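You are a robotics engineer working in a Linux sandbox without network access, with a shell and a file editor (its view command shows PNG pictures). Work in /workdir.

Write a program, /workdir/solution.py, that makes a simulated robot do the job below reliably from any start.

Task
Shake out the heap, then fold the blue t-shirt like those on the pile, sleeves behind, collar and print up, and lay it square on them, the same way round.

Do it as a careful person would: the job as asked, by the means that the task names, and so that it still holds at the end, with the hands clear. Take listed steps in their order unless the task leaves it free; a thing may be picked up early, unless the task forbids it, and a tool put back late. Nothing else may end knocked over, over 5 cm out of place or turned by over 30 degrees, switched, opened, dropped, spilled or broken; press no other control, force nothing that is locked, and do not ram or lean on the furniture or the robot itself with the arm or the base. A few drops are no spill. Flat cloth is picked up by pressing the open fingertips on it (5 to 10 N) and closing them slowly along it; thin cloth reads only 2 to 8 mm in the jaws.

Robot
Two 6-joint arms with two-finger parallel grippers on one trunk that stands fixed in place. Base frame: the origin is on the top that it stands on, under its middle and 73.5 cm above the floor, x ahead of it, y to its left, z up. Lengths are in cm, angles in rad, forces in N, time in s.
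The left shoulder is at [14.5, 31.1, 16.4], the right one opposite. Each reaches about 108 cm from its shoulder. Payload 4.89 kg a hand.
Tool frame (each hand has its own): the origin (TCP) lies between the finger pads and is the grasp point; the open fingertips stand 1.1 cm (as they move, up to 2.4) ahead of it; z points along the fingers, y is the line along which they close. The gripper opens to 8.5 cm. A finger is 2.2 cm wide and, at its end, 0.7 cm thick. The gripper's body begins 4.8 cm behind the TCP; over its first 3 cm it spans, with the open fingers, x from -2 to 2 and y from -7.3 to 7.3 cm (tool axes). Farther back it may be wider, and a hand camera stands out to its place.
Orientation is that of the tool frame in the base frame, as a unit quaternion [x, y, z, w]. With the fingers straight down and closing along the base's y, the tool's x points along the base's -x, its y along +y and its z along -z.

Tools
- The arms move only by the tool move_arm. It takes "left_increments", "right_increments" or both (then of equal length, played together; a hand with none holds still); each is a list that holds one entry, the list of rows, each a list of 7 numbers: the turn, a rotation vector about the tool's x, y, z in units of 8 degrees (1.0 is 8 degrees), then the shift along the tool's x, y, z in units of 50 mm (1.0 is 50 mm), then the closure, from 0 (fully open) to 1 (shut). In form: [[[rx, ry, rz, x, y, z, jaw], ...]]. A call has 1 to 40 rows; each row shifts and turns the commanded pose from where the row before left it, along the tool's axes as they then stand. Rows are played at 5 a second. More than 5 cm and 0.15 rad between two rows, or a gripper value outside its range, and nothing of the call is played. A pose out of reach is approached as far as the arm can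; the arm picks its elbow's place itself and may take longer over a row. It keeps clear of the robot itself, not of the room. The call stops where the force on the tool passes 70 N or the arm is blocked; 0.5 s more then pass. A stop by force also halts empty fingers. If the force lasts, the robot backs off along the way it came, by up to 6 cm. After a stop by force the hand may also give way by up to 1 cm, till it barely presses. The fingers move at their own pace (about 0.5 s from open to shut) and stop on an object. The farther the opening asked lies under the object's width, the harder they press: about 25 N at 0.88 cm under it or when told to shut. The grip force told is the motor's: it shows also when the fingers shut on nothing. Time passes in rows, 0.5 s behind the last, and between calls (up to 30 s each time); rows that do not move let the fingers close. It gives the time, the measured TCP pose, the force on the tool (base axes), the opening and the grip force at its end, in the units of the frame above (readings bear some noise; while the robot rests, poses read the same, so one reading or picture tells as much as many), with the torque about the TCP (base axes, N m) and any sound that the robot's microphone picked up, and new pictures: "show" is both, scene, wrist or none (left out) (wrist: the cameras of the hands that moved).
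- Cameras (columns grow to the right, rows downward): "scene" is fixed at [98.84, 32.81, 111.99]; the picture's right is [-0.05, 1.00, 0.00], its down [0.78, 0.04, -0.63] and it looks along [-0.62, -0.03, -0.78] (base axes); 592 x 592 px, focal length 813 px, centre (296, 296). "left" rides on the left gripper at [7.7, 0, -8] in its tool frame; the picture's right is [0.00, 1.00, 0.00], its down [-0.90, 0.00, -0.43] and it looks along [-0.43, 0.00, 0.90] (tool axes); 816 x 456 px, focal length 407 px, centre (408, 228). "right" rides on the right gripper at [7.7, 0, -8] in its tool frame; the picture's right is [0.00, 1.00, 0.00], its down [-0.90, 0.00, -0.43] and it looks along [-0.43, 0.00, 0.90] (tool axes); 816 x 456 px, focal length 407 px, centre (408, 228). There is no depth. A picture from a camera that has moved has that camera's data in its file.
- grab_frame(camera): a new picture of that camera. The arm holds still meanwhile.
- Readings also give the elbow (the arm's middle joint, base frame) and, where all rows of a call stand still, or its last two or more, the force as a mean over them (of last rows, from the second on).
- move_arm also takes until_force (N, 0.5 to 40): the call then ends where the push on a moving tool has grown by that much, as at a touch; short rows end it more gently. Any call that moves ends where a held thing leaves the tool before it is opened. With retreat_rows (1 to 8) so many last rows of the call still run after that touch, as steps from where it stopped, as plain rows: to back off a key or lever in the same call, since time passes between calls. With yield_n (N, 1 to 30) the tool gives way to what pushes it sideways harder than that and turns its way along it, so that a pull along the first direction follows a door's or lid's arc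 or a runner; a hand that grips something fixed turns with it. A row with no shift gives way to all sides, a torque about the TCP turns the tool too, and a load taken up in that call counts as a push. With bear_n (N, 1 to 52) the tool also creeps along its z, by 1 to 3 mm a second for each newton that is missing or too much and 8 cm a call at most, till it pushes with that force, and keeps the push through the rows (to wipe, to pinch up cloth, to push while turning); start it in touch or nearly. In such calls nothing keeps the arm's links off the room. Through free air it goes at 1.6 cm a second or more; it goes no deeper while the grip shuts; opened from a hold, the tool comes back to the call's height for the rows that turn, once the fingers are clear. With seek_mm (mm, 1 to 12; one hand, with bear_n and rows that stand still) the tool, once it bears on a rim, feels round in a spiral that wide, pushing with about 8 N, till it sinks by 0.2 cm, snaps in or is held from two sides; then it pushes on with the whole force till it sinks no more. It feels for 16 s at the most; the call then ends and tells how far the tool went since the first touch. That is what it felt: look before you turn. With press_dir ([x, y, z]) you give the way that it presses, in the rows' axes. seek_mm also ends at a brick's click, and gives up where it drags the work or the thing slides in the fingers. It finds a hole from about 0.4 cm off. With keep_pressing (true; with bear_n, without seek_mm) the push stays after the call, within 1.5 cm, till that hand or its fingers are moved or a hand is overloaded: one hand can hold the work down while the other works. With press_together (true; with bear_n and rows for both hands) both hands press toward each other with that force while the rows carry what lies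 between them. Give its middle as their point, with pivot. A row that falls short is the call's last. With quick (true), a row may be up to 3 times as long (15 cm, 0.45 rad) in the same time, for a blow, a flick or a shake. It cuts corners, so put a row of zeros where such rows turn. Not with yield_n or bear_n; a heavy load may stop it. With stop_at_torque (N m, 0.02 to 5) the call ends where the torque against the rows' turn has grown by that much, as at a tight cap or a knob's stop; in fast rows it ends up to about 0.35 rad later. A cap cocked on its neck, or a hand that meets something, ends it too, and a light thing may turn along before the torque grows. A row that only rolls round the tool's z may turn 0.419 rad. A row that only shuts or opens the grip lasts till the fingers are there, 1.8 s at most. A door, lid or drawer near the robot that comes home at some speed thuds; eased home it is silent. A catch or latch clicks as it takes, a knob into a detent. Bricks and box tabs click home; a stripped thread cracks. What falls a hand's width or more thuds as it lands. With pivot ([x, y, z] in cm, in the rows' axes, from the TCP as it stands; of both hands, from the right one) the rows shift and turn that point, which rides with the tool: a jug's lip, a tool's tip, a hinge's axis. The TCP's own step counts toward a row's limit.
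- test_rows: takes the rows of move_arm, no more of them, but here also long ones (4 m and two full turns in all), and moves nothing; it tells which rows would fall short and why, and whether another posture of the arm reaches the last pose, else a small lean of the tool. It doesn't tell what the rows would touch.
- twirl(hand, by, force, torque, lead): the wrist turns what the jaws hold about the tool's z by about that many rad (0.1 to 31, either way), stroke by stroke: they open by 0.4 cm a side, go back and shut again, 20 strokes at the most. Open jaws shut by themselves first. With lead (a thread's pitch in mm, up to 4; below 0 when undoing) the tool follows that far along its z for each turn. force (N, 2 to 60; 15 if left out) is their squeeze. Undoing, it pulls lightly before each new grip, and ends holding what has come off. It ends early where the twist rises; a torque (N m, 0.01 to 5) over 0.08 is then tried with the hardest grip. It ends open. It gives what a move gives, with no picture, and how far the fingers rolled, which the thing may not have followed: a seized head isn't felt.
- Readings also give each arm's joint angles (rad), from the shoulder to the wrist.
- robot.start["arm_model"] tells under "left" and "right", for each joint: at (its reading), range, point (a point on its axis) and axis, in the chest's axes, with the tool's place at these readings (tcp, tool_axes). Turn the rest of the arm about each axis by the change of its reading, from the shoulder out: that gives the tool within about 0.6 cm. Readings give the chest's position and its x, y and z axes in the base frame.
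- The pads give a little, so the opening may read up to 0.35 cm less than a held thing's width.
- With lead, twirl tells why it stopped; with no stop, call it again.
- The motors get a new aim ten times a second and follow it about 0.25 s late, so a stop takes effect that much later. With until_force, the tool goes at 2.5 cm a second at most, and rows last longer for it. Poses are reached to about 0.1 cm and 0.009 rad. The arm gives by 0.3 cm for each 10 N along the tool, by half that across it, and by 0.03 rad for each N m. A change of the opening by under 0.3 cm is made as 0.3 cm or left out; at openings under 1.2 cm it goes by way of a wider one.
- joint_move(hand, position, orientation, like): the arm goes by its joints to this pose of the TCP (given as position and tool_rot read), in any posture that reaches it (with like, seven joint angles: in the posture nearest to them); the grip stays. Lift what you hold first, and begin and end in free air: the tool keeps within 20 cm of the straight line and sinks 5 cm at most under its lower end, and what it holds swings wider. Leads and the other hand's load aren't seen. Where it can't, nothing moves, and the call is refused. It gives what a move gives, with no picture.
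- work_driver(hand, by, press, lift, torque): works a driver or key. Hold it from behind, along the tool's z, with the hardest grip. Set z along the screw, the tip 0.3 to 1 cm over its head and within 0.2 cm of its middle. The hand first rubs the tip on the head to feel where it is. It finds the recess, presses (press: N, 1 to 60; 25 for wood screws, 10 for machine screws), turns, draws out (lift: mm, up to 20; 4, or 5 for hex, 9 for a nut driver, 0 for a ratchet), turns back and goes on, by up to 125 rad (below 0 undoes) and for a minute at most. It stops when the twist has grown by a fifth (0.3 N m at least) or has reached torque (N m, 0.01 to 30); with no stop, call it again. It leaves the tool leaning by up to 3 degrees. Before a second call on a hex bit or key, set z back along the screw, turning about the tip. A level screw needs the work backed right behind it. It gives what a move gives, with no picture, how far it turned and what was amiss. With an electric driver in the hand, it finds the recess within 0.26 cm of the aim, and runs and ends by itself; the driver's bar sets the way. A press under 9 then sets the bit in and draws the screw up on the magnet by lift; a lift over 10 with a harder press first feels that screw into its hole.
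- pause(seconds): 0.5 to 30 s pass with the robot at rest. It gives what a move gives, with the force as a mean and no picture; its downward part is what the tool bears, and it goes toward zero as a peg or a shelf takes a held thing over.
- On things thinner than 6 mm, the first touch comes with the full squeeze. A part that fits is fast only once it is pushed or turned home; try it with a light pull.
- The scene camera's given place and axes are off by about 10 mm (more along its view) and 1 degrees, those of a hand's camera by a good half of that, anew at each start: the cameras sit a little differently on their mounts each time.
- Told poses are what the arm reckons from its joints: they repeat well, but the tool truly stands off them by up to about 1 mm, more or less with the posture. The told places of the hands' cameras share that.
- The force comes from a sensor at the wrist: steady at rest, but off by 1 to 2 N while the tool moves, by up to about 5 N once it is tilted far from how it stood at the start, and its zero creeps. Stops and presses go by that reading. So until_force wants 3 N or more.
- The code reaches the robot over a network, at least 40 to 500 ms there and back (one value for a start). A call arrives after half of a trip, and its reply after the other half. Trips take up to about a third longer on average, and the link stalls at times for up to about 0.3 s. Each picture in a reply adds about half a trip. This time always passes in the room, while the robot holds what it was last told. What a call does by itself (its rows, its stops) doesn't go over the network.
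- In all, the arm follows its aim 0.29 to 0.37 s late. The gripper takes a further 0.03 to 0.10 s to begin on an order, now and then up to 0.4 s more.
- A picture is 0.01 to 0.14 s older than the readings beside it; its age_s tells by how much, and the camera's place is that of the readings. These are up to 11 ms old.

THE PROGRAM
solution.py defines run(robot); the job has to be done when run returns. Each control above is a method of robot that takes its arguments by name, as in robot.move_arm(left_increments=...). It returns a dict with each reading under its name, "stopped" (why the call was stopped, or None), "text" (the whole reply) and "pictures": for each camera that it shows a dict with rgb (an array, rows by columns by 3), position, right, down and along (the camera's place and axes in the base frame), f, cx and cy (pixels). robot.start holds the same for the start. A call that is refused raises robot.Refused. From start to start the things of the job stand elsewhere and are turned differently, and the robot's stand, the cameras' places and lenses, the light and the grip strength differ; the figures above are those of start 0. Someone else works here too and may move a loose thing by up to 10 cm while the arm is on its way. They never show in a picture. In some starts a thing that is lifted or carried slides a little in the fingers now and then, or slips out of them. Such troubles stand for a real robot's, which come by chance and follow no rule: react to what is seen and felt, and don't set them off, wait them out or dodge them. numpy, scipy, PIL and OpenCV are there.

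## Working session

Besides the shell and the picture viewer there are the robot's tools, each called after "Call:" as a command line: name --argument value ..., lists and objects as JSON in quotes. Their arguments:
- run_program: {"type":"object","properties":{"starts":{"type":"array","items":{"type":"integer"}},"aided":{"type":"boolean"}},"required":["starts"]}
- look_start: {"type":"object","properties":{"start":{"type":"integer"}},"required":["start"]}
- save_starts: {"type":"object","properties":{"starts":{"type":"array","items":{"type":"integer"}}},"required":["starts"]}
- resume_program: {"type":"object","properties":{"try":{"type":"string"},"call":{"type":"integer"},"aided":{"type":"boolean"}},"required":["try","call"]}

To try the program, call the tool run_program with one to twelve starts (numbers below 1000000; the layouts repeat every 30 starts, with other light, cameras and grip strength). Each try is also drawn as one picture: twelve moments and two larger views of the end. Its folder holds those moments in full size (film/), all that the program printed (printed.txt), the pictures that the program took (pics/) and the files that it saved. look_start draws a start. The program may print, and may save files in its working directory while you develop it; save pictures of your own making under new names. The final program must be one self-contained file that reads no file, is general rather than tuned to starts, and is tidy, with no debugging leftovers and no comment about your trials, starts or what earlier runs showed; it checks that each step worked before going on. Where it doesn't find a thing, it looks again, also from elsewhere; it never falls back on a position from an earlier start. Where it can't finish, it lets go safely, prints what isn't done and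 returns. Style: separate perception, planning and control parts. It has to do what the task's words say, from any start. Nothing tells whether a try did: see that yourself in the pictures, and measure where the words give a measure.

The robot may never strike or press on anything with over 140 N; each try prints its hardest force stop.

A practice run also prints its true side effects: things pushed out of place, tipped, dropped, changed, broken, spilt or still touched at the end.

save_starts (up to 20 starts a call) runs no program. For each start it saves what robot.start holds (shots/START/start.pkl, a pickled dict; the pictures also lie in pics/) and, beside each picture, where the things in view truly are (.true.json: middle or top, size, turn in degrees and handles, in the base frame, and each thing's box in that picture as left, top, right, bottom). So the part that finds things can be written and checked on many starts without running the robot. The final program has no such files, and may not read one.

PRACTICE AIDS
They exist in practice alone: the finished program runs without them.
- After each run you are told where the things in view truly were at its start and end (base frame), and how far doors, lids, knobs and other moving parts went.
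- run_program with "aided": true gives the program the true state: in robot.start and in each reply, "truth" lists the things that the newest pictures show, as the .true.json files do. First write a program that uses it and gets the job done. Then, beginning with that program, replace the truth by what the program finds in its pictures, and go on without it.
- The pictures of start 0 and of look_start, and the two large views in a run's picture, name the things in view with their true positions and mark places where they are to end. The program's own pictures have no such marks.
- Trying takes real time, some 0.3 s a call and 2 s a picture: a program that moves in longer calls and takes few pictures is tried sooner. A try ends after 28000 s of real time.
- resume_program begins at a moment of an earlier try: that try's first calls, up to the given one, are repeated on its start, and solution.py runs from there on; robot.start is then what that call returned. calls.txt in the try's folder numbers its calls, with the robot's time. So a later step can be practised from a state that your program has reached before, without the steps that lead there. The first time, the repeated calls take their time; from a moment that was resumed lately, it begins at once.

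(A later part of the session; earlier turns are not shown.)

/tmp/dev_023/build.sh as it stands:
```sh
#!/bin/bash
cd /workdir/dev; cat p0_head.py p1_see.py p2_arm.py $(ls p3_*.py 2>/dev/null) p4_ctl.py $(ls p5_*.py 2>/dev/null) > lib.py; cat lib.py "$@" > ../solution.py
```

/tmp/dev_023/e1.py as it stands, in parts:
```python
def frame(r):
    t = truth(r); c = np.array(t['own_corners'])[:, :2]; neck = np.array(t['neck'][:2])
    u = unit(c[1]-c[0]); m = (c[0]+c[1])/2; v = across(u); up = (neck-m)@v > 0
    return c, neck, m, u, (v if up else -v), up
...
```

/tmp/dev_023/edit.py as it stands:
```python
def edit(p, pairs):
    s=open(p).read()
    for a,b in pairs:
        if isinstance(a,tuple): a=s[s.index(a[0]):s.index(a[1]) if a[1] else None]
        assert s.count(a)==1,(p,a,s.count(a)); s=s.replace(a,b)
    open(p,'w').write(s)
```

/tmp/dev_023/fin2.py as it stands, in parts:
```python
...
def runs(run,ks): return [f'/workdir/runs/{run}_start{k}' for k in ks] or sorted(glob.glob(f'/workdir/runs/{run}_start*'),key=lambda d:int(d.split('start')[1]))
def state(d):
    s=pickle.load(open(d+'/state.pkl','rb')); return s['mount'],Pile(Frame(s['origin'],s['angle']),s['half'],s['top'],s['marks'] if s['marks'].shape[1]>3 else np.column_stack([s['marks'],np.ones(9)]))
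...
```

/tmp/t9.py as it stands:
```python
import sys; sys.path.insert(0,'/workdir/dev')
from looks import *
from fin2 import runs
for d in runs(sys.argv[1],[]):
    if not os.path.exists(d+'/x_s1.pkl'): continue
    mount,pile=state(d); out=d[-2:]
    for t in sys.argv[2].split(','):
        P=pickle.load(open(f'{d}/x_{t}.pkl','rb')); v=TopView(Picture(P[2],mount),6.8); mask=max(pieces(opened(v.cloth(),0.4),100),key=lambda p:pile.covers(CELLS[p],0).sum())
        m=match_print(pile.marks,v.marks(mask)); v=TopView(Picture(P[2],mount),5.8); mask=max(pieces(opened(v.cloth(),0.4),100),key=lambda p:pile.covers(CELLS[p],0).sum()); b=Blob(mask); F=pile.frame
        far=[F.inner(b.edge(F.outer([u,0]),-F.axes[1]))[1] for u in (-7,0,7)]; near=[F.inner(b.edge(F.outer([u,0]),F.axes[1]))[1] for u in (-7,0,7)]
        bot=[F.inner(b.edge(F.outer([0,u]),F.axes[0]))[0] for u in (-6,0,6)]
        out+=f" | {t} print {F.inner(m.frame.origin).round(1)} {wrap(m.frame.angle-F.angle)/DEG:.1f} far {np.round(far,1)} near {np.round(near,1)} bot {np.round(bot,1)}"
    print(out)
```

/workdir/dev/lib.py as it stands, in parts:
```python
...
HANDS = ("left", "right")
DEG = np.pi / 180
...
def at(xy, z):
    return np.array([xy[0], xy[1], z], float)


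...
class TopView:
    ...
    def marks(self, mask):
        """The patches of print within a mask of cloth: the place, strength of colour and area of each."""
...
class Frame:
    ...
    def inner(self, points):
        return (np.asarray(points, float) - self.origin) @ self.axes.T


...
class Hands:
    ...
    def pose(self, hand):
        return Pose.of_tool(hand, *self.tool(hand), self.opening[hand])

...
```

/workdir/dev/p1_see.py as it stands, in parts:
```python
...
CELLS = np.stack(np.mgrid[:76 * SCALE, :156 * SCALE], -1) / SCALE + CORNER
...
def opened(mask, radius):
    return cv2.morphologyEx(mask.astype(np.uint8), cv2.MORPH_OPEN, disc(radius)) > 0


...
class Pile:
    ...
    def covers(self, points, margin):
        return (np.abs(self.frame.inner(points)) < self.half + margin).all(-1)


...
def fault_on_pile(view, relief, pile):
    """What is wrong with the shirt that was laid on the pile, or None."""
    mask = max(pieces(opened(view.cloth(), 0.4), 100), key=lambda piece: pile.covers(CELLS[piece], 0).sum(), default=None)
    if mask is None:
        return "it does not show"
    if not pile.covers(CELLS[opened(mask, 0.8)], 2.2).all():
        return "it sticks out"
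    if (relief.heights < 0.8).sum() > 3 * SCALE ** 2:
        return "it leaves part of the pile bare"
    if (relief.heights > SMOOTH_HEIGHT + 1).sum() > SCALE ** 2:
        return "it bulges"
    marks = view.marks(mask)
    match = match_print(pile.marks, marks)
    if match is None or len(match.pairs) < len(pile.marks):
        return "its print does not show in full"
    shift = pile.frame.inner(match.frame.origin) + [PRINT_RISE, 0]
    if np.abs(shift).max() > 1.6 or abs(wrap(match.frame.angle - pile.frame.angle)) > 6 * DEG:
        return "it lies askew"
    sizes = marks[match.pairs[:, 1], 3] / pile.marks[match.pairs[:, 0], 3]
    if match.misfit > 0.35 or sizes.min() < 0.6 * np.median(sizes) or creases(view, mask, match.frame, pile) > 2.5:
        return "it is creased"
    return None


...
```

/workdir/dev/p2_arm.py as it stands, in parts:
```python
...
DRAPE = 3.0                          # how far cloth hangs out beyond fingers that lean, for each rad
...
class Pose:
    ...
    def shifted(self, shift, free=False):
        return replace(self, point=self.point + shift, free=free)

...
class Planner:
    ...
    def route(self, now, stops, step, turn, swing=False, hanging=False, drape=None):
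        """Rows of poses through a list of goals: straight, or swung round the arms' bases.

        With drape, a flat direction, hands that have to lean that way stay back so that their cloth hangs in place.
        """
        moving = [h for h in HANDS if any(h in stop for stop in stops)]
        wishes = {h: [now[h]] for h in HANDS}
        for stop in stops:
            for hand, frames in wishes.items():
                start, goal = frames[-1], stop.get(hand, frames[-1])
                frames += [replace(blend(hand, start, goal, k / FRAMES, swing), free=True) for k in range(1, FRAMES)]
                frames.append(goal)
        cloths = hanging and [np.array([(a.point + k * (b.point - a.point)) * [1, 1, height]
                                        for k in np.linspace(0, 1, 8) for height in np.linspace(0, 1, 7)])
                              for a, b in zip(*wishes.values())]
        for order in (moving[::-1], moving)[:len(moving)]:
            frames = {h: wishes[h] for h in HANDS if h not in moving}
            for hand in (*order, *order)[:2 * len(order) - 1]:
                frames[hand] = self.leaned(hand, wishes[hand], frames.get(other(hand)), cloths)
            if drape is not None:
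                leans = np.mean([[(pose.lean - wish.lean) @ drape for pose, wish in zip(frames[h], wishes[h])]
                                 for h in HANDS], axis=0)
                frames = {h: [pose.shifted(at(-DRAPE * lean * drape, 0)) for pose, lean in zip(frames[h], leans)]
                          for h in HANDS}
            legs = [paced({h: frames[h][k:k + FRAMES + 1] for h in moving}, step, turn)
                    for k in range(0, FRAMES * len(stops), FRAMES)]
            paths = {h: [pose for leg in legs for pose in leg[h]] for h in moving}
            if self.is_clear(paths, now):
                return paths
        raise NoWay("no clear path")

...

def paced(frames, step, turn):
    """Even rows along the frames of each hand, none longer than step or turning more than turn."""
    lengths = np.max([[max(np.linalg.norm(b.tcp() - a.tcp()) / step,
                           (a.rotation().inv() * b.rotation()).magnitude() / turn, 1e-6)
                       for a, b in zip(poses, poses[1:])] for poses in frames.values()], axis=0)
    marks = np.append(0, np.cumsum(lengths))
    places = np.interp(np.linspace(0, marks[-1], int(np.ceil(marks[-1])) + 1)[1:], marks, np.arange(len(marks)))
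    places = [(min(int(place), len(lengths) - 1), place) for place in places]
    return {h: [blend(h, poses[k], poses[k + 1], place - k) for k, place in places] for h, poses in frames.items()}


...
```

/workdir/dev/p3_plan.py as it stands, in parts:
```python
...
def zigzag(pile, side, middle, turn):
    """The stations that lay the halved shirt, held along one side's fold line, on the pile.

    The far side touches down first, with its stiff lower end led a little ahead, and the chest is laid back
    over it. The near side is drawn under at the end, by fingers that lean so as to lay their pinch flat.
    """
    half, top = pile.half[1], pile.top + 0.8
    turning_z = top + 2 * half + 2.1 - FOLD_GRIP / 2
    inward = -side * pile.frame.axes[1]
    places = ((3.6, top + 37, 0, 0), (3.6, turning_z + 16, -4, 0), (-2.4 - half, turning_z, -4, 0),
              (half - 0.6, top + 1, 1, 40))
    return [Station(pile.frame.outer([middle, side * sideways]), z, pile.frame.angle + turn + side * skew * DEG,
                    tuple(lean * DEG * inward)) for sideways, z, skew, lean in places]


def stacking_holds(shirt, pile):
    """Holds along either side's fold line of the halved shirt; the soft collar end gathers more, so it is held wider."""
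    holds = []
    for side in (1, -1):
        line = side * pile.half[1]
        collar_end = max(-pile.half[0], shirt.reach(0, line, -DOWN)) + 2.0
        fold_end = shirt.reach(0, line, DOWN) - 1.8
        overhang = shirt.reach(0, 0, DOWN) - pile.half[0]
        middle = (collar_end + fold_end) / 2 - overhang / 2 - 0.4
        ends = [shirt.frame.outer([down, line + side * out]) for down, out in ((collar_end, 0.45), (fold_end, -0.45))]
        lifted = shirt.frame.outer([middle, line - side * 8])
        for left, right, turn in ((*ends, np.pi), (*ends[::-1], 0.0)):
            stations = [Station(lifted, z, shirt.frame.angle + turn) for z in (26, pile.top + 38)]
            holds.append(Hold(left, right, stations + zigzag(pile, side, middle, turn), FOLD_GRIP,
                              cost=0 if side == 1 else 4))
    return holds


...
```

View /workdir/pics/m.png

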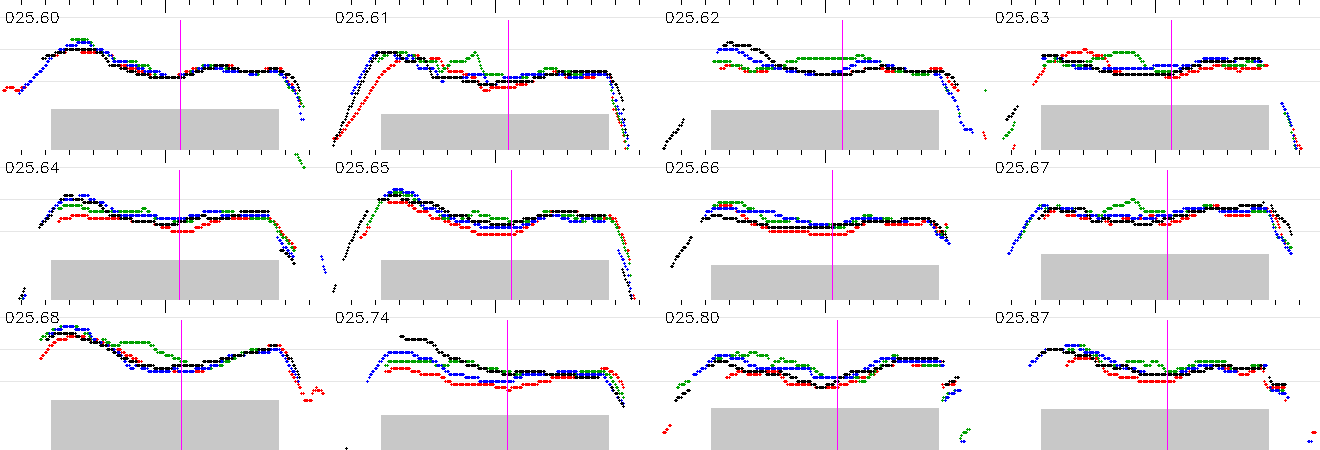

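```bash
cd /workdir && python3 /tmp/t9.py 024 s1; python3 - <<'EOF'
import sys; sys.path.insert(0,'/workdir/dev')
from looks import *
from fin2 import runs
# silhouette of the bare pile, measured the same way
for d in runs('025',[]):
    mount,pile=state(d); print(d[-2:], pile.half.round(2), round(pile.top,2))
EOF
```

```text
34 | s1 print [-1.6  0.3] -4.6 far [-10.3 -10.3 -10.2] near [9.7 9.7 9.2] bot [10.5 10.8 10.5]
37 | s1 print [-1.2  0.7] -4.1 far [-10.2 -10.6 -10.9] near [9.7 9.5 9.9] bot [10.4 10.9 10.7]
39 | s1 print [-1.5  0.2] -4.0 far [-10.2 -10.   -9.2] near [9.9 9.9 9.6] bot [10.7 10.7 10.9]
40 | s1 print [-1.5  0.6] -4.4 far [-11.5 -11.4 -11.3] near [9.8 9.7 9.6] bot [10.5 10.9 10.6]
41 | s1 print [-2.2 -0.4] -2.0 far [-11.2 -11.3 -11.4] near [9.2 8.9 9.4] bot [10.5 10.9 10.5]
50 | s1 print [-0.8  0.8] 7.2 far [ -9.1 -10.9 -11. ] near [10.5 10.2 10.7] bot [13.2 11.6 10.6]
55 | s1 print [-1.9  0.3] -4.8 far [-10.4 -10.5  -9.3] near [9.6 9.8 9.5] bot [10.6 10.8 10.6]
57 | s1 print [-1.3 -0.1] 1.8 far [-11.4 -11.2 -10.8] near [9.5 9.2 9.3] bot [13.  12.  10.7]
58 | s1 print [-2.2  2.5] -4.6 far [-9.  -9.2 -9.6] near [11.9 11.6 11.9] bot [10.5 10.7 10.6]
59 | s1 print [-1.9  0.1] -1.3 far [-11.7 -11.9 -12. ] near [9.2 8.8 9. ] bot [10.2 10.6 10.5]
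60 [11.08  9.27] 4.23
61 [11.02  9.25] 3.92
62 [11.02  9.22] 4.15
63 [10.98  9.19] 4.5
64 [10.8   9.06] 4.13
65 [10.97  9.2 ] 4.16
66 [10.9   9.13] 3.86
67 [11.05  9.25] 4.55
68 [11.03  9.22] 4.81
74 [10.96  9.18] 3.85
80 [11.06  9.63] 4.31
87 [10.92  9.29] 4.19
```

```bash
cd /workdir && python3 /tmp/t11.py 024:s0 024:s1 025:s1 && ls -la pics/m.png
```

```text
-rw-r--r-- 1 agent agent 104794 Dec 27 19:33 pics/m.png
```

View /workdir/pics/m.png

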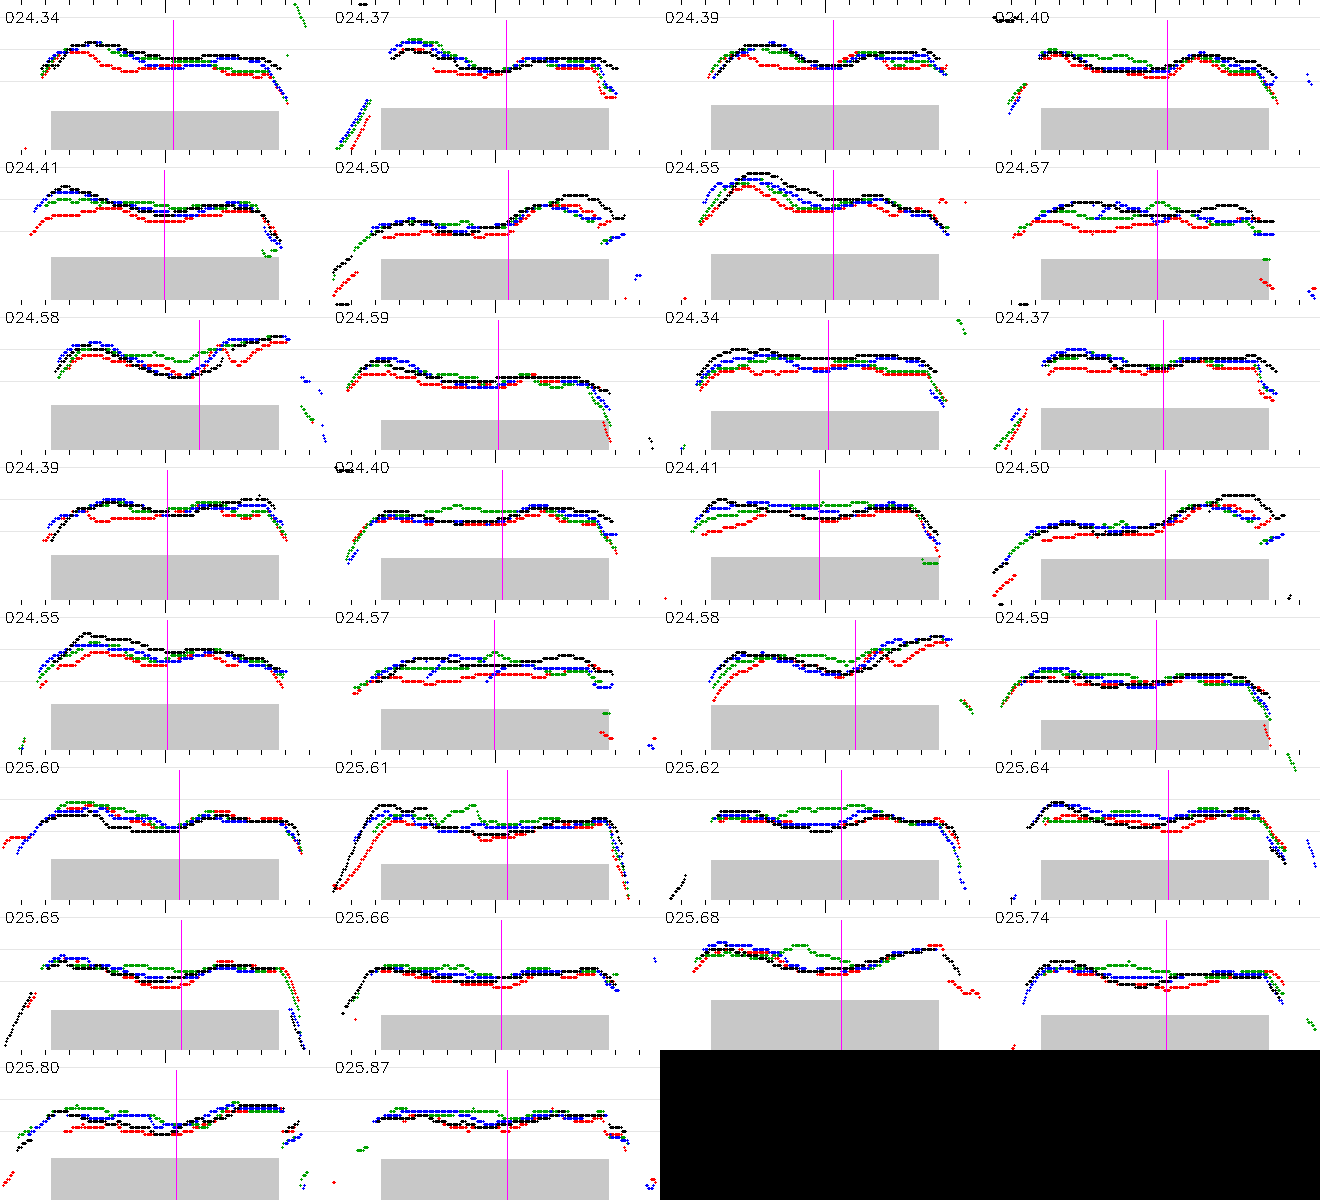

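```bash
cd /workdir && python3 - <<'EOF'
import sys,json; sys.path.insert(0,'/workdir/dev')
from looks import *
from fin2 import runs
T={60:(29.4,-18.4,68),61:(34.3,-25.3,78),62:(28.5,-9.3,81),63:(30.6,-7.6,95),64:(28.8,-14.2,105),65:(31.8,-22.2,106),66:(33.6,-15.8,93),67:(31.6,-25.7,76),68:(30.8,-24.3,78),74:(30.4,-22.5,100),80:(34.5,-46.5,75),87:(35,-41.3,120)}
for d in runs('025',[]):
    mount,pile=state(d); k=int(d[-2:]); t=T[k]
    print(k, pile.half.round(2), round(pile.top,2), pile.frame.inner(t[:2]).round(2), round(pile.frame.angle/DEG-t[2]+90,1), pile.marks[:,:2].mean(0).round(2), np.ptp(pile.marks[:,:2],axis=0).round(2), mount.round(3))
EOF
```

```text
60 [11.08  9.27] 4.23 [-0.36  0.1 ] 0.4 [ 2.91 -0.22] [7.66 8.59] [0.322 0.048 0.95  0.002 0.008 0.004]
61 [11.02  9.25] 3.92 [-0.25  0.11] 0.2 [ 2.9  -0.23] [7.6  8.51] [-0.139 -0.047 -0.196  0.004  0.008 -0.003]
62 [11.02  9.22] 4.15 [-0.3   0.11] 0.6 [ 2.88 -0.22] [7.62 8.54] [ 0.119  0.02   0.779 -0.002  0.002  0.002]
63 [10.98  9.19] 4.5 [-0.33 -0.03] -0.0 [ 2.88 -0.15] [7.58 8.5 ] [-0.231  0.755  0.036 -0.002  0.002  0.002]
64 [10.8   9.06] 4.13 [-0.38  0.03] 1.2 [ 2.8  -0.17] [7.46 8.36] [-0.103 -0.245 -0.896  0.007  0.002  0.001]
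65 [10.97  9.2 ] 4.16 [-0.29  0.12] 0.4 [ 2.84 -0.19] [7.6  8.52] [ 0.372  0.036  0.312  0.003  0.006 -0.003]
66 [10.9   9.13] 3.86 [-0.29  0.09] 1.1 [ 2.85 -0.19] [7.52 8.43] [-0.454  0.284  0.051 -0.004  0.002 -0.   ]
67 [11.05  9.25] 4.55 [-0.36 -0.02] 0.7 [ 2.93 -0.22] [7.64 8.54] [-0.125  0.071 -0.053 -0.008 -0.004 -0.01 ]
68 [11.03  9.22] 4.81 [-0.21 -0.09] 0.4 [ 2.89 -0.22] [7.6  8.53] [-0.359  0.113 -0.738 -0.004 -0.003  0.001]
74 [10.96  9.18] 3.85 [-0.3   0.19] 1.2 [ 2.89 -0.18] [7.57 8.47] [-0.037 -0.147 -0.506  0.014 -0.01   0.007]
80 [11.06  9.63] 4.31 [-0.4   0.05] 1.0 [ 2.99 -0.52] [7.65 8.62] [ 0.046  0.341  0.556  0.007  0.008 -0.003]
87 [10.92  9.29] 4.19 [-0.52  0.06] 0.3 [ 2.69 -0.27] [7.59 8.5 ] [-0.053  0.398 -0.73   0.006  0.006 -0.007]
```

```bash
cd /workdir && for k in 80 87; do grep -n -B22 'INSPECT [02]' runs/025_start$k/log.txt | grep -v 'grab_frame\|MATCH' | cut -c1-260; echo; done
```

```text
96-SEE 5 area 780 hem None frame ([37.9, 8.4], -0.3)
97-HALVED True
98-#72 test every row is in reach
99-HOLD {'left': ([47.6, 17.6], -3, [0.0, -0.0]), 'right': ([30.5, 18.5], -3, [20.0, -1.0])}
100-#73 move_arm 15 ['quick'] t=164.5 wall=1277 | [47.6, 17.6, 6.3] F[0.0, -0.5, 0.3] w5.04 g0.1 | [30.0, 18.4, 5.9] F[1.0, 0.2, -0.4] w5.04 g0.1
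101-#74 move_arm 2 [] t=165.8 wall=1286 | [47.6, 17.5, 2.9] F[-0.3, 0.0, 2.3] w5.04 g0.2 | [29.7, 18.6, 2.7] F[0.5, -0.2, 2.6] w5.07 g0.3
102-#75 move_arm 10 ['bear_n'] t=174.6 wall=1463 | [47.6, 17.5, 2.9] F[-0.1, 0.5, 7.5] w0.75 g7.6 | [29.8, 18.6, 3.0] F[2.6, -1.7, 8.4] w0.75 g6.9
103-#76 move_arm 4 [] t=176.2 wall=1494 | [47.5, 17.5, 3.3] F[-0.8, 0.0, 0.3] w0.72 g5.2 | [29.8, 18.6, 3.2] F[1.7, 0.8, -0.2] w0.72 g5.8
104-#77 move_arm 10 [] t=179.7 wall=1550 | [47.8, 9.9, 28.2] F[-1.4, 0.3, -1.0] w0.48 g41.5 | [29.9, 10.2, 28.4] F[0.8, -0.4, 0.2] w0.72 g5.4
105-#78 move_arm 26 [] t=186.0 wall=1633 | [45.5, -43.6, 44.0] F[-2.3, 0.5, -0.8] w0.45 g41.5 | [28.0, -41.2, 44.3] F[2.6, -0.1, 0.2] w0.69 g4.8
106-#79 move_arm 20 [] t=191.0 wall=1709 | [41.2, -57.7, 24.6] F[-2.4, 0.7, 0.0] w0.45 g42.3 | [24.3, -54.7, 26.1] F[4.4, -2.1, 0.4] w0.48 g41.5
107-#80 move_arm 14 [] t=194.7 wall=1766 | [47.5, -38.6, 7.2] F[-3.8, -1.0, 1.2] w0.39 g42.0 | [29.6, -35.8, 8.4] F[2.8, -4.9, 5.6] w0.48 g42.9
108-#81 move_arm 4 [] t=197.5 wall=1806 | [49.3, -35.7, 11.4] F[0.3, -1.0, -0.6] w2.52 g0.1 | [30.8, -35.1, 13.9] F[-1.0, -0.7, 0.0] w2.49 g0.0
109-#82 move_arm 7 ['quick'] t=200.1 wall=1814 | [37.0, -32.4, 31.7] F[-0.1, -0.4, -0.7] w8.52 g0.0 | [44.2, -64.6, 48.2] F[-0.3, 0.1, 0.2] w2.97 g0.0
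111-#84 move_arm 8 ['quick'] t=202.8 wall=1819 | [44.0, -37.9, 31.0] F[-0.2, -0.4, -0.5] w8.52 g0.1 | [44.1, -64.8, 48.3] F[0.1, 0.5, 0.1] w2.97 g0.1
113-#86 move_arm 4 ['quick'] t=204.7 wall=1823 | [42.7, -33.8, 29.2] F[-0.5, -0.4, 0.0] w8.52 g0.0 | [44.0, -64.7, 48.3] F[0.2, 0.1, 0.0] w2.97 g0.2
115-FAULT it sticks out
116-#88 move_arm 3 ['quick'] t=207.3 wall=1828 | [52.0, -27.4, 15.8] F[0.5, -0.4, -0.8] w8.52 g0.0 | [44.0, -64.7, 48.3] F[-0.1, -0.1, 0.0] w2.97 g0.0
118:INSPECT 0 [[-1.7, -7.2]] it sticks out
--
247-HALVED True
248-#192 test every row is in reach
249-HOLD {'left': ([47.7, 17.9], -2, [0.0, -0.0]), 'right': ([30.3, 18.5], -2, [20.0, -1.0])}
250-#193 move_arm 15 ['quick'] t=453.4 wall=3236 | [47.7, 18.0, 6.3] F[-0.5, -0.2, -0.3] w5.01 g0.1 | [29.9, 18.6, 6.2] F[0.8, 0.7, -1.0] w5.01 g0.0
251-#194 move_arm 2 [] t=454.7 wall=3242 | [47.8, 17.9, 2.9] F[-0.2, -0.3, 0.5] w5.01 g0.1 | [29.6, 18.6, 2.7] F[0.4, 0.7, -0.1] w5.01 g0.0
252-#195 move_arm 10 ['bear_n'] t=463.3 wall=3350 | [47.8, 17.9, 2.9] F[-0.1, -1.9, 7.2] w0.69 g10.1 | [29.7, 18.6, 2.8] F[1.6, -1.7, 7.8] w0.72 g5.2
253-#196 move_arm 4 [] t=464.9 wall=3369 | [47.7, 17.8, 3.2] F[0.1, 0.1, 0.1] w0.69 g8.6 | [29.7, 18.6, 3.0] F[0.5, 0.3, -0.2] w0.69 g4.7
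254-#197 move_arm 10 [] t=468.7 wall=3419 | [48.3, 10.5, 28.2] F[-0.9, 0.1, -1.2] w0.69 g8.6 | [30.1, 10.2, 28.2] F[0.0, -0.3, -0.5] w0.48 g42.0
255-#198 move_arm 26 [] t=475.0 wall=3493 | [45.1, -43.7, 43.5] F[0.4, -0.6, -1.1] w0.63 g8.0 | [27.6, -41.1, 44.2] F[0.3, 0.3, 0.4] w0.48 g41.9
256-#199 move_arm 20 [] t=480.0 wall=3545 | [41.0, -57.6, 24.8] F[0.0, -1.3, 0.1] w0.63 g7.5 | [24.2, -54.4, 26.3] F[0.7, -0.5, 0.8] w0.45 g41.7
257-#200 move_arm 14 [] t=483.8 wall=3598 | [47.3, -38.4, 7.4] F[-0.8, -1.3, -0.2] w0.63 g6.4 | [29.3, -35.6, 8.4] F[-1.4, -3.5, 6.1] w0.48 g41.5
258-#201 move_arm 4 [] t=486.5 wall=3632 | [49.0, -35.5, 11.5] F[0.2, -1.1, -1.2] w2.52 g0.1 | [30.6, -35.0, 14.0] F[-0.5, -0.4, 0.0] w2.43 g0.1
259-#202 move_arm 7 ['quick'] t=488.8 wall=3635 | [36.8, -32.3, 31.7] F[-0.5, -0.2, -0.3] w8.52 g0.0 | [44.2, -64.7, 48.1] F[0.1, 0.1, -0.3] w3.03 g0.0
261-#204 move_arm 8 ['quick'] t=491.6 wall=3638 | [43.8, -37.9, 30.9] F[0.1, -0.4, -0.3] w8.52 g0.1 | [44.0, -64.7, 48.3] F[0.1, -0.3, -0.2] w3.03 g0.1
263-#206 move_arm 4 ['quick'] t=493.5 wall=3641 | [42.8, -33.8, 29.2] F[-0.3, 0.0, -0.2] w8.52 g0.0 | [44.0, -64.7, 48.4] F[0.1, -0.1, -0.1] w3.03 g0.0
266-FAULT None
267-#208 move_arm 3 ['quick'] t=496.8 wall=3647 | [51.8, -27.4, 15.7] F[0.0, -0.8, -0.2] w8.52 g0.0 | [44.0, -64.6, 48.3] F[-0.2, 0.0, 0.4] w3.03 g0.1
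269:INSPECT 2 [[7.7, -7.4]] None

79-HALVED True
80-#58 test every row is in reach
81-HOLD {'left': ([47.8, 17.1], -3, [0.0, -0.0]), 'right': ([30.7, 18.0], -3, [20.0, -1.0])}
82-#59 move_arm 14 ['quick'] t=115.0 wall=894 | [47.8, 17.4, 6.3] F[0.7, -0.8, 0.2] w5.04 g0.0 | [29.8, 18.0, 6.3] F[0.0, 1.1, 0.3] w5.04 g0.1
83-#60 move_arm 2 [] t=116.2 wall=901 | [47.7, 17.2, 2.8] F[0.5, -0.4, 0.4] w5.04 g0.0 | [30.0, 18.0, 2.6] F[0.2, 0.3, 2.1] w5.04 g0.3
84-#61 move_arm 10 ['bear_n'] t=124.7 wall=1024 | [47.8, 17.2, 2.8] F[0.7, -0.7, 6.9] w0.8 g7.6 | [30.0, 18.0, 2.9] F[-0.5, -0.7, 7.2] w0.66 g9.2
85-#62 move_arm 4 [] t=126.3 wall=1044 | [47.7, 17.2, 3.2] F[0.0, -0.3, 0.6] w0.77 g6.6 | [30.0, 18.0, 3.2] F[-0.3, 0.8, 0.4] w0.63 g8.6
86-#63 move_arm 10 [] t=129.2 wall=1088 | [47.8, 9.6, 28.2] F[0.0, -1.2, -0.4] w0.77 g6.5 | [30.1, 9.5, 28.2] F[0.7, 0.2, -0.7] w0.63 g8.4
87-#64 move_arm 26 [] t=135.4 wall=1173 | [41.9, -32.2, 43.8] F[-2.2, -2.4, -1.9] w0.73 g5.6 | [26.7, -42.4, 44.4] F[1.6, 1.2, -0.1] w0.63 g8.3
88-#65 move_arm 21 [] t=140.6 wall=1241 | [49.2, -45.5, 25.1] F[-3.7, -1.2, -2.2] w0.73 g5.5 | [33.8, -55.0, 25.4] F[2.4, 1.0, -0.2] w0.63 g8.6
89-#66 move_arm 14 [] t=144.2 wall=1312 | [39.0, -26.9, 7.3] F[-3.2, -3.1, -2.4] w0.66 g4.8 | [24.4, -37.7, 8.3] F[3.5, -1.7, 5.4] w0.66 g9.9
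90-#67 move_arm 4 [] t=146.9 wall=1357 | [39.1, -23.7, 11.6] F[-1.6, -1.3, -2.9] w2.48 g0.2 | [25.8, -36.6, 13.7] F[-0.1, -0.4, -0.4] w2.55 g0.1
91-#68 move_arm 7 ['quick'] t=149.9 wall=1362 | [37.3, -30.5, 31.4] F[0.0, -0.7, 0.6] w8.5 g0.0 | [43.9, -59.2, 48.2] F[-0.1, 0.4, -0.4] w3.04 g0.0
93-#70 move_arm 8 ['quick'] t=152.5 wall=1367 | [44.5, -32.2, 31.0] F[-0.1, -2.5, -1.8] w8.5 g0.2 | [44.0, -59.1, 48.4] F[-0.5, 0.4, -0.2] w3.04 g0.1
95-#72 move_arm 4 ['quick'] t=155.2 wall=1371 | [43.3, -29.4, 29.0] F[0.7, -2.1, -0.2] w8.5 g0.1 | [43.9, -59.1, 48.3] F[-0.1, 0.0, -0.3] w3.04 g0.2
98-FAULT None
99-#74 move_arm 3 ['quick'] t=157.5 wall=1376 | [52.2, -23.6, 15.8] F[-0.7, -3.3, -2.3] w8.5 g0.1 | [44.1, -59.1, 48.3] F[0.0, 0.1, 0.1] w3.04 g0.0
101:INSPECT 0 [[-2.3, -6.5], [5.9, -7.1]] None
```

```bash
cd /workdir && cat dev/x7.py dev/dry.py dev/edit.py; python3 dev/rel.py 025 s0tro 80 87 66 68 60 62 && ls -la pics/m.png
```

```text
_route = Planner.route
def route(self, now, stops, step, turn, **k):
    r = _route(self, now, stops, step, turn, **k)
    if step == 2.0 and len(r) == 2 and len(r['left']) > 6:
        F = JOB[0].pile.frame; n = len(r['left'])
        for i in (n//4, n//2, 3*n//4, n-1):
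            print_(i, {h: (F.inner(p[i].point[:2]).round(1).tolist(), round(p[i].point[2]), (F.axes @ p[i].lean/DEG).round().tolist()) for h, p in r.items()})
    return r
Planner.route = route; JOB = []; print_ = print
_init = Job.__init__
def init(s, r): _init(s, r); JOB[:] = [s]
Job.__init__ = init
#!/usr/bin/env python3
"""dry.py starts... : runs solution.py on a kinematic fake with pictures pasted together from earlier runs"""
import sys,os,time,json,glob,pickle; sys.path[:0]=['/workdir','/workdir/dev','/tmp']; os.chdir('/tmp')
import solution as S, fake, numpy as np, cv2
from cam import load
from fin import PILES
if os.environ.get("W"): import why
PILES.setdefault(21,dict(centre=[32.5,-21,3],yaw=80))
def tex(f,z,lane):
    v=S.TopView(S.Picture(load('/workdir/runs/'+f)),z); m=v.cloth()&(S.CELLS[...,0]>9)&(S.CELLS[...,0]<58)
    m=min(S.pieces(m,100),key=lambda p: abs(S.CELLS[p][:,1].mean()-lane)); return v.rgb*(170/np.median(v.rgb[m][:,2])),S.grown(m,0.2),lane
lane=lambda k: min(max(PILES[k]['centre'][1]+15,-12)+21,27)
T=dict(heap=tex('016_start14/pics/002_left.png',.6,24),right=tex('016_start14/pics/017_left.png',.6,lane(14)),wrong=tex('016_start16/pics/017_left.png',.6,lane(16)),
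  turned=tex('016_start16/pics/029_left.png',.6,20),flat=tex('016_start14/pics/031_left.png',.6,lane(14)),half=tex('016_start14/pics/042_left.png',.6,lane(14)),junk=tex('016_start2/pics/018_left.png',.6,lane(2)))
PT=tex('015_start14/pics/009_left.png',4.5,PILES[14]['centre'][1]); PF=S.Frame(np.array(PILES[14]['centre'][:2]),(PILES[14]['yaw']-90)*S.DEG)
def paste(img,t,P):
    c=((P-S.CORNER)*S.SCALE)[...,::-1].astype('f4'); m=cv2.remap(t[1].astype('f4'),c,None,cv2.INTER_LINEAR)[...,None]
    return img*(1-m)+m*cv2.remap(t[0].astype('f4'),c,None,cv2.INTER_LINEAR)
class R(fake.Fake):
    def __init__(s,k,seq):
        super().__init__(k); s.k=k; s.seq=seq; s.was=False; s.front,s.left=(57.5,55) if k in (20,27) else (52.5,73)
        s.pile=S.Frame(np.array(PILES[k]['centre'][:2]),(PILES[k]['yaw']-90)*S.DEG)
    def move_arm(s,**kw):
        r=super().move_arm(**kw); now=min(r['left_width'],r['right_width'])<0.3
        if s.was and not now: s.seq=s.seq[1:]
        s.was=now; return r
    def grab_frame(s,camera):
        s.t+=0.3
        if camera=='scene': return dict(stopped=None,pictures=dict(scene=s.start['pictures']['scene']))
        Rm=S.Rotation.from_quat(s.r[camera+'_tool_rot']); A=Rm.as_matrix()@S.CAMERA_AXES
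        d=dict(position=np.array(s.r[camera+'_position'])+Rm.apply(S.CAMERA_PLACE),right=A[:,0],down=A[:,1],along=A[:,2],f=407.,cx=408.,cy=228.)
        p=S.Picture(d); px=np.stack(np.meshgrid(np.arange(816),np.arange(456)),-1); P=p.on_level(px,0.3)
        img=np.where((P[...,:1]<s.front),[215,170,110],[170,120,80]).astype('f4'); img[P[...,1]>s.left]=[120,115,105]
        st=s.seq[0]
        if st=='heap':
            Q=P-([5,-20] if s.k in (20,27) else 0)
            if s.k not in (2,7,8,10,11,13,14,15,16,17,19,21,22,24,25,27): Q=48-Q
        elif st=='turned': Q=P-[0,max(max(PILES[s.k]['centre'][1]+15,-12)+6,8)-8]
        elif st!='done': Q=P-[0,lane(s.k)-T[st][2]]
        if st!='done': img=paste(img,T[st],Q)
        img=paste(img,PT,PF.outer(s.pile.inner(p.on_level(px,4.5 if st!='done' else 7.5))))
        d['rgb']=img.clip(0,255).astype('u1'); return dict(stopped=None,pictures={camera:d})
for a in sys.argv[1:]:
    k=int(a.rstrip('jw')); wrong=(k not in (2,7,8,10,11,13,14,15,16,17,19,21,22,24,25,27)) or 'w' in a
    r=R(k,['heap']+['junk']*a.count('j')+(['wrong','turned'] if wrong else ['right'])+['flat','half','done'])
    S.fault_on_pile=lambda *x: None
    S.shows_print=lambda *x: r.seq[0]=='wrong'
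    out=[]; S.print=lambda *x: out.append(' '.join(map(str,x))); t=time.time()
    if hasattr(S,'LOG'): S.LOG.clear(); S.DRY=True
    S.run(r); print(a,round(r.t),round(time.time()-t),' | '.join(out)[:600])
def edit(p, pairs):
    s=open(p).read()
    for a,b in pairs:
        if isinstance(a,tuple): a=s[s.index(a[0]):s.index(a[1]) if a[1] else None]
        assert s.count(a)==1,(p,a,s.count(a)); s=s.replace(a,b)
    open(p,'w').write(s)
-rw-r--r-- 1 agent agent 1629940 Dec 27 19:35 pics/m.png
```

View /workdir/pics/m.png

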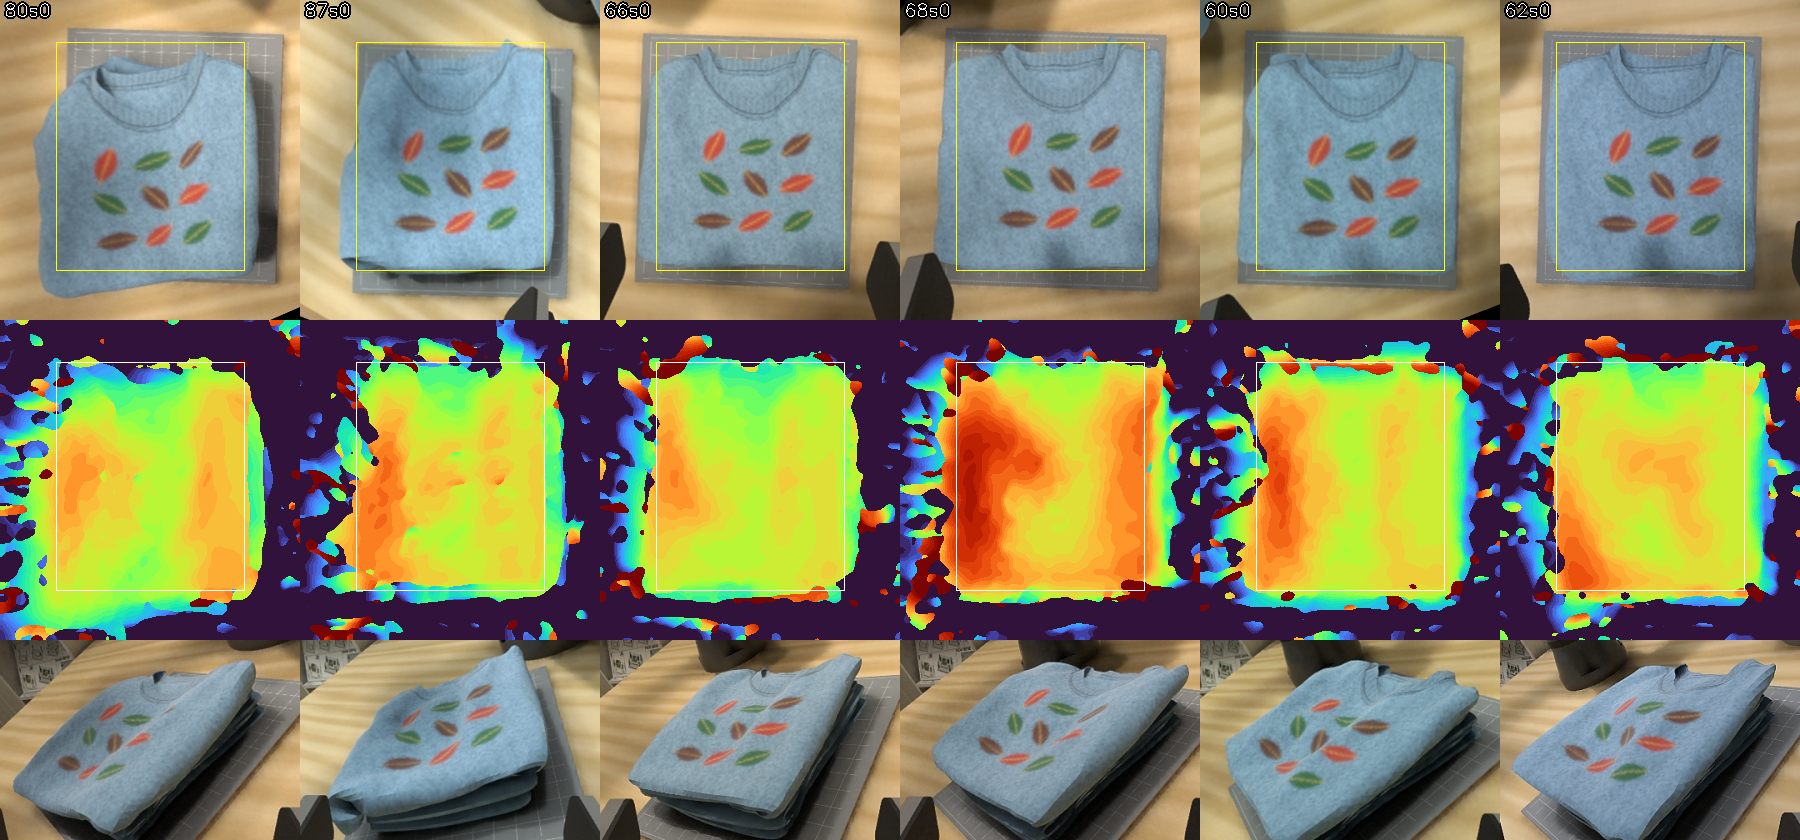

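```bash
cd /workdir && python3 - <<'EOF'
import sys; sys.path.insert(0,'dev')
from edit import edit
edit('dev/p3_plan.py',[("""    places = ((3.6, top + 37, 0, 0), (3.6, turning_z + 16, -4, 0), (-2.4 - half, turning_z, -4, 0),
              (half - 0.6, top + 1, 1, 40))""","""    places = ((5.3, top + 37, 0, 0), (5.3, turning_z + 16, -5, 0), (-0.7 - half, turning_z, -5, 0),
              (half - 1.4, top + 1, 1, 40))"""),("overhang / 2 - 0.4","overhang / 2 - 0.8")])
edit('dev/p1_see.py',[("""    if not pile.covers(CELLS[opened(mask, 0.8)], 2.2).all():
        return "it sticks out"
""","""    outline = CELLS[opened(mask, 0.8)]
    if not pile.covers(outline, 2.1).all():
        return "it sticks out"
    if np.abs(np.ptp(pile.frame.inner(outline), axis=0) - 2 * pile.half).max() > 3.1:
        return "it is not of the pile's size"
""")])
EOF
bash dev/build.sh dbg.py x7.py; python3 dev/dry.py 20 27 8 0
```

```text
4 {'left': ([9.0, 5.6], 41, [-14.0, -61.0]), 'right': ([-9.3, 6.5], 41, [-16.0, 6.0])}
9 {'left': ([9.0, 2.1], 35, [-5.0, -63.0]), 'right': ([-9.3, 3.7], 35, [-12.0, 7.0])}
14 {'left': ([9.0, -4.3], 29, [-4.0, -63.0]), 'right': ([-9.3, -2.7], 29, [-12.0, 7.0])}
18 {'left': ([9.0, -9.4], 23, [15.0, -58.0]), 'right': ([-9.3, -7.8], 23, [-12.0, 7.0])}
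3 {'left': ([9.0, -4.5], 19, [-3.0, -67.0]), 'right': ([-9.3, -3.4], 19, [-18.0, 2.0])}
6 {'left': ([9.0, -0.4], 15, [-10.0, -63.0]), 'right': ([-9.3, 0.2], 15, [-18.0, -10.0])}
9 {'left': ([9.0, 3.7], 10, [-13.0, -59.0]), 'right': ([-9.3, 3.9], 10, [-16.0, -16.0])}
12 {'left': ([9.0, 8.0], 6, [-17.0, -55.0]), 'right': ([-9.3, 7.7], 6, [-17.0, -13.0])}
20 185 14 shirt shaken out | shirt turned | shirt laid flat | shirt halved | shirt stacked
4 {'left': ([9.0, 4.9], 40, [-18.0, -25.0]), 'right': ([-9.3, 6.0], 40, [-9.0, 17.0])}
9 {'left': ([9.0, 0.6], 35, [-15.0, -26.0]), 'right': ([-9.3, 2.2], 35, [-7.0, 16.0])}
13 {'left': ([9.0, -4.9], 29, [-15.0, -26.0]), 'right': ([-9.3, -3.3], 29, [-4.0, 14.0])}
17 {'left': ([9.0, -10.4], 23, [-15.0, -26.0]), 'right': ([-9.3, -8.8], 23, [-4.0, 14.0])}
3 {'left': ([9.0, -4.7], 18, [-11.0, -30.0]), 'right': ([-9.3, -3.7], 18, [-5.0, 9.0])}
6 {'left': ([9.0, -0.5], 14, [-10.0, -34.0]), 'right': ([-9.3, 0.1], 14, [-16.0, 5.0])}
9 {'left': ([9.0, 3.7], 10, [-17.0, -40.0]), 'right': ([-9.3, 3.8], 10, [-24.0, 5.0])}
12 {'left': ([9.0, 8.0], 6, [-14.0, -44.0]), 'right': ([-9.3, 7.7], 6, [-19.0, 6.0])}
27 153 11 shirt shaken out | shirt laid flat | shirt halved | shirt stacked
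4 {'left': ([-9.3, 4.7], 38, [10.0, 2.0]), 'right': ([8.9, 3.1], 38, [0.0, 0.0])}
8 {'left': ([-9.3, -0.5], 32, [12.0, -8.0]), 'right': ([8.9, -2.1], 32, [0.0, 0.0])}
12 {'left': ([-9.3, -5.8], 27, [12.0, -8.0]), 'right': ([8.9, -7.4], 27, [0.0, 0.0])}
15 {'left': ([-9.3, -8.6], 23, [4.0, -20.0]), 'right': ([8.9, -10.2], 23, [0.0, 0.0])}
3 {'left': ([-9.3, -3.9], 18, [3.0, -25.0]), 'right': ([9.0, -5.0], 18, [0.0, -11.0])}
7 {'left': ([-9.3, 0.7], 14, [6.0, -30.0]), 'right': ([9.0, 0.2], 14, [0.0, -23.0])}
10 {'left': ([-9.3, 4.2], 10, [11.0, -34.0]), 'right': ([9.0, 4.1], 10, [-0.0, -31.0])}
13 {'left': ([-9.3, 7.7], 6, [10.0, -38.0]), 'right': ([9.0, 8.0], 6, [-0.0, -40.0])}
8 131 10 shirt shaken out | shirt laid flat | shirt halved | shirt stacked
4 {'left': ([8.9, 3.3], 38, [-9.0, -4.0]), 'right': ([-9.3, 4.9], 38, [2.0, -5.0])}
8 {'left': ([8.9, -1.0], 33, [-21.0, -14.0]), 'right': ([-9.3, 0.6], 33, [-4.0, -18.0])}
12 {'left': ([8.9, -5.5], 28, [-28.0, -22.0]), 'right': ([-9.3, -3.9], 28, [-0.0, -26.0])}
15 {'left': ([8.9, -9.3], 23, [-34.0, -24.0]), 'right': ([-9.3, -7.7], 23, [2.0, -32.0])}
3 {'left': ([8.9, -3.9], 18, [-23.0, -29.0]), 'right': ([-9.3, -2.9], 18, [1.0, -34.0])}
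6 {'left': ([9.0, 0.2], 14, [-15.0, -33.0]), 'right': ([-9.3, 0.7], 14, [1.0, -36.0])}
9 {'left': ([9.0, 4.1], 10, [-14.0, -39.0]), 'right': ([-9.3, 4.2], 10, [0.0, -38.0])}
12 {'left': ([9.0, 8.0], 6, [-19.0, -47.0]), 'right': ([-9.4, 7.7], 6, [0.0, -40.0])}
0 158 12 shirt shaken out | shirt turned | shirt laid flat | shirt halved | shirt stacked
```

```bash
cd /workdir && python3 - <<'EOF'
import sys; sys.path.insert(0,'dev')
from edit import edit
edit('dev/p2_arm.py',[("""                leans = np.mean([[(pose.lean - wish.lean) @ drape for pose, wish in zip(frames[h], wishes[h])]
                                 for h in HANDS], axis=0)
                frames = {h: [pose.shifted(at(-DRAPE * lean * drape, 0)) for pose, lean in zip(frames[h], leans)]
                          for h in HANDS}
""","""                frames = draped(frames, drape)
"""),
("""        With drape, a flat direction, hands that have to lean that way stay back so that their cloth hangs in place.
""","""        With drape, a flat direction, the cloth is to hang in place even where the hands have to lean that way.
"""),
("""def paced(frames, step, turn):""","""def draped(frames, way):
    \"\"\"The frames of both hands, taken back and down by as much as their leans that way hold the cloth out and up.\"\"\"
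    leans = {h: np.array([pose.lean @ way for pose in poses]) for h, poses in frames.items()}
    outs = np.mean(list(leans.values()), axis=0)
    return {h: [pose.shifted(-DRAPE * at(out * way, 1 - np.cos(lean))) for pose, out, lean in zip(poses, outs, leans[h])]
            for h, poses in frames.items()}


def paced(frames, step, turn):""")])
EOF
bash dev/build.sh dbg.py x7.py; python3 dev/dry.py 20 27 0
```

```text
4 {'left': ([9.0, 6.3], 39, [-14.0, -61.0]), 'right': ([-9.3, 7.2], 41, [-16.0, 6.0])}
9 {'left': ([9.0, 2.1], 34, [-5.0, -63.0]), 'right': ([-9.3, 3.7], 35, [-12.0, 7.0])}
14 {'left': ([9.0, -4.2], 27, [-4.0, -63.0]), 'right': ([-9.3, -2.6], 29, [-12.0, 7.0])}
18 {'left': ([9.0, -9.4], 22, [15.0, -58.0]), 'right': ([-9.3, -7.8], 23, [-12.0, 7.0])}
3 {'left': ([9.0, -4.6], 18, [-3.0, -67.0]), 'right': ([-9.3, -3.5], 19, [-18.0, 2.0])}
6 {'left': ([9.0, -0.5], 14, [-10.0, -64.0]), 'right': ([-9.3, 0.1], 15, [-18.0, -10.0])}
9 {'left': ([9.0, 3.6], 10, [-13.0, -59.0]), 'right': ([-9.3, 3.8], 11, [-16.0, -16.0])}
12 {'left': ([9.0, 8.0], 6, [-17.0, -55.0]), 'right': ([-9.3, 7.7], 6, [-17.0, -13.0])}
20 185 15 shirt shaken out | shirt turned | shirt laid flat | shirt halved | shirt stacked
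4 {'left': ([9.0, 5.0], 40, [-18.0, -25.0]), 'right': ([-9.3, 6.1], 40, [-9.0, 17.0])}
9 {'left': ([9.0, 0.6], 35, [-15.0, -26.0]), 'right': ([-9.3, 2.2], 35, [-7.0, 16.0])}
13 {'left': ([9.0, -4.9], 29, [-15.0, -26.0]), 'right': ([-9.3, -3.3], 29, [-4.0, 14.0])}
17 {'left': ([9.0, -10.4], 23, [-15.0, -26.0]), 'right': ([-9.3, -8.8], 23, [-4.0, 14.0])}
3 {'left': ([9.0, -4.7], 18, [-11.0, -30.0]), 'right': ([-9.3, -3.7], 18, [-5.0, 9.0])}
6 {'left': ([9.0, -0.5], 14, [-10.0, -34.0]), 'right': ([-9.3, 0.1], 14, [-16.0, 5.0])}
9 {'left': ([9.0, 3.7], 10, [-17.0, -40.0]), 'right': ([-9.3, 3.8], 10, [-24.0, 5.0])}
12 {'left': ([9.0, 8.0], 6, [-14.0, -44.0]), 'right': ([-9.3, 7.7], 6, [-19.0, 6.0])}
27 153 11 shirt shaken out | shirt laid flat | shirt halved | shirt stacked
4 {'left': ([8.9, 3.3], 38, [-9.0, -4.0]), 'right': ([-9.3, 4.9], 38, [2.0, -5.0])}
8 {'left': ([8.9, -1.0], 33, [-22.0, -14.0]), 'right': ([-9.3, 0.6], 33, [-4.0, -18.0])}
12 {'left': ([8.9, -5.5], 27, [-28.0, -22.0]), 'right': ([-9.3, -3.9], 27, [-0.0, -26.0])}
15 {'left': ([8.9, -9.3], 23, [-34.0, -24.0]), 'right': ([-9.3, -7.7], 23, [2.0, -32.0])}
3 {'left': ([8.9, -3.9], 18, [-23.0, -29.0]), 'right': ([-9.3, -2.9], 18, [1.0, -34.0])}
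6 {'left': ([9.0, 0.2], 14, [-15.0, -33.0]), 'right': ([-9.3, 0.7], 14, [1.0, -36.0])}
9 {'left': ([9.0, 4.1], 10, [-14.0, -39.0]), 'right': ([-9.3, 4.2], 10, [0.0, -38.0])}
12 {'left': ([9.0, 8.0], 6, [-19.0, -47.0]), 'right': ([-9.4, 7.7], 6, [0.0, -40.0])}
0 158 11 shirt shaken out | shirt turned | shirt laid flat | shirt halved | shirt stacked
```

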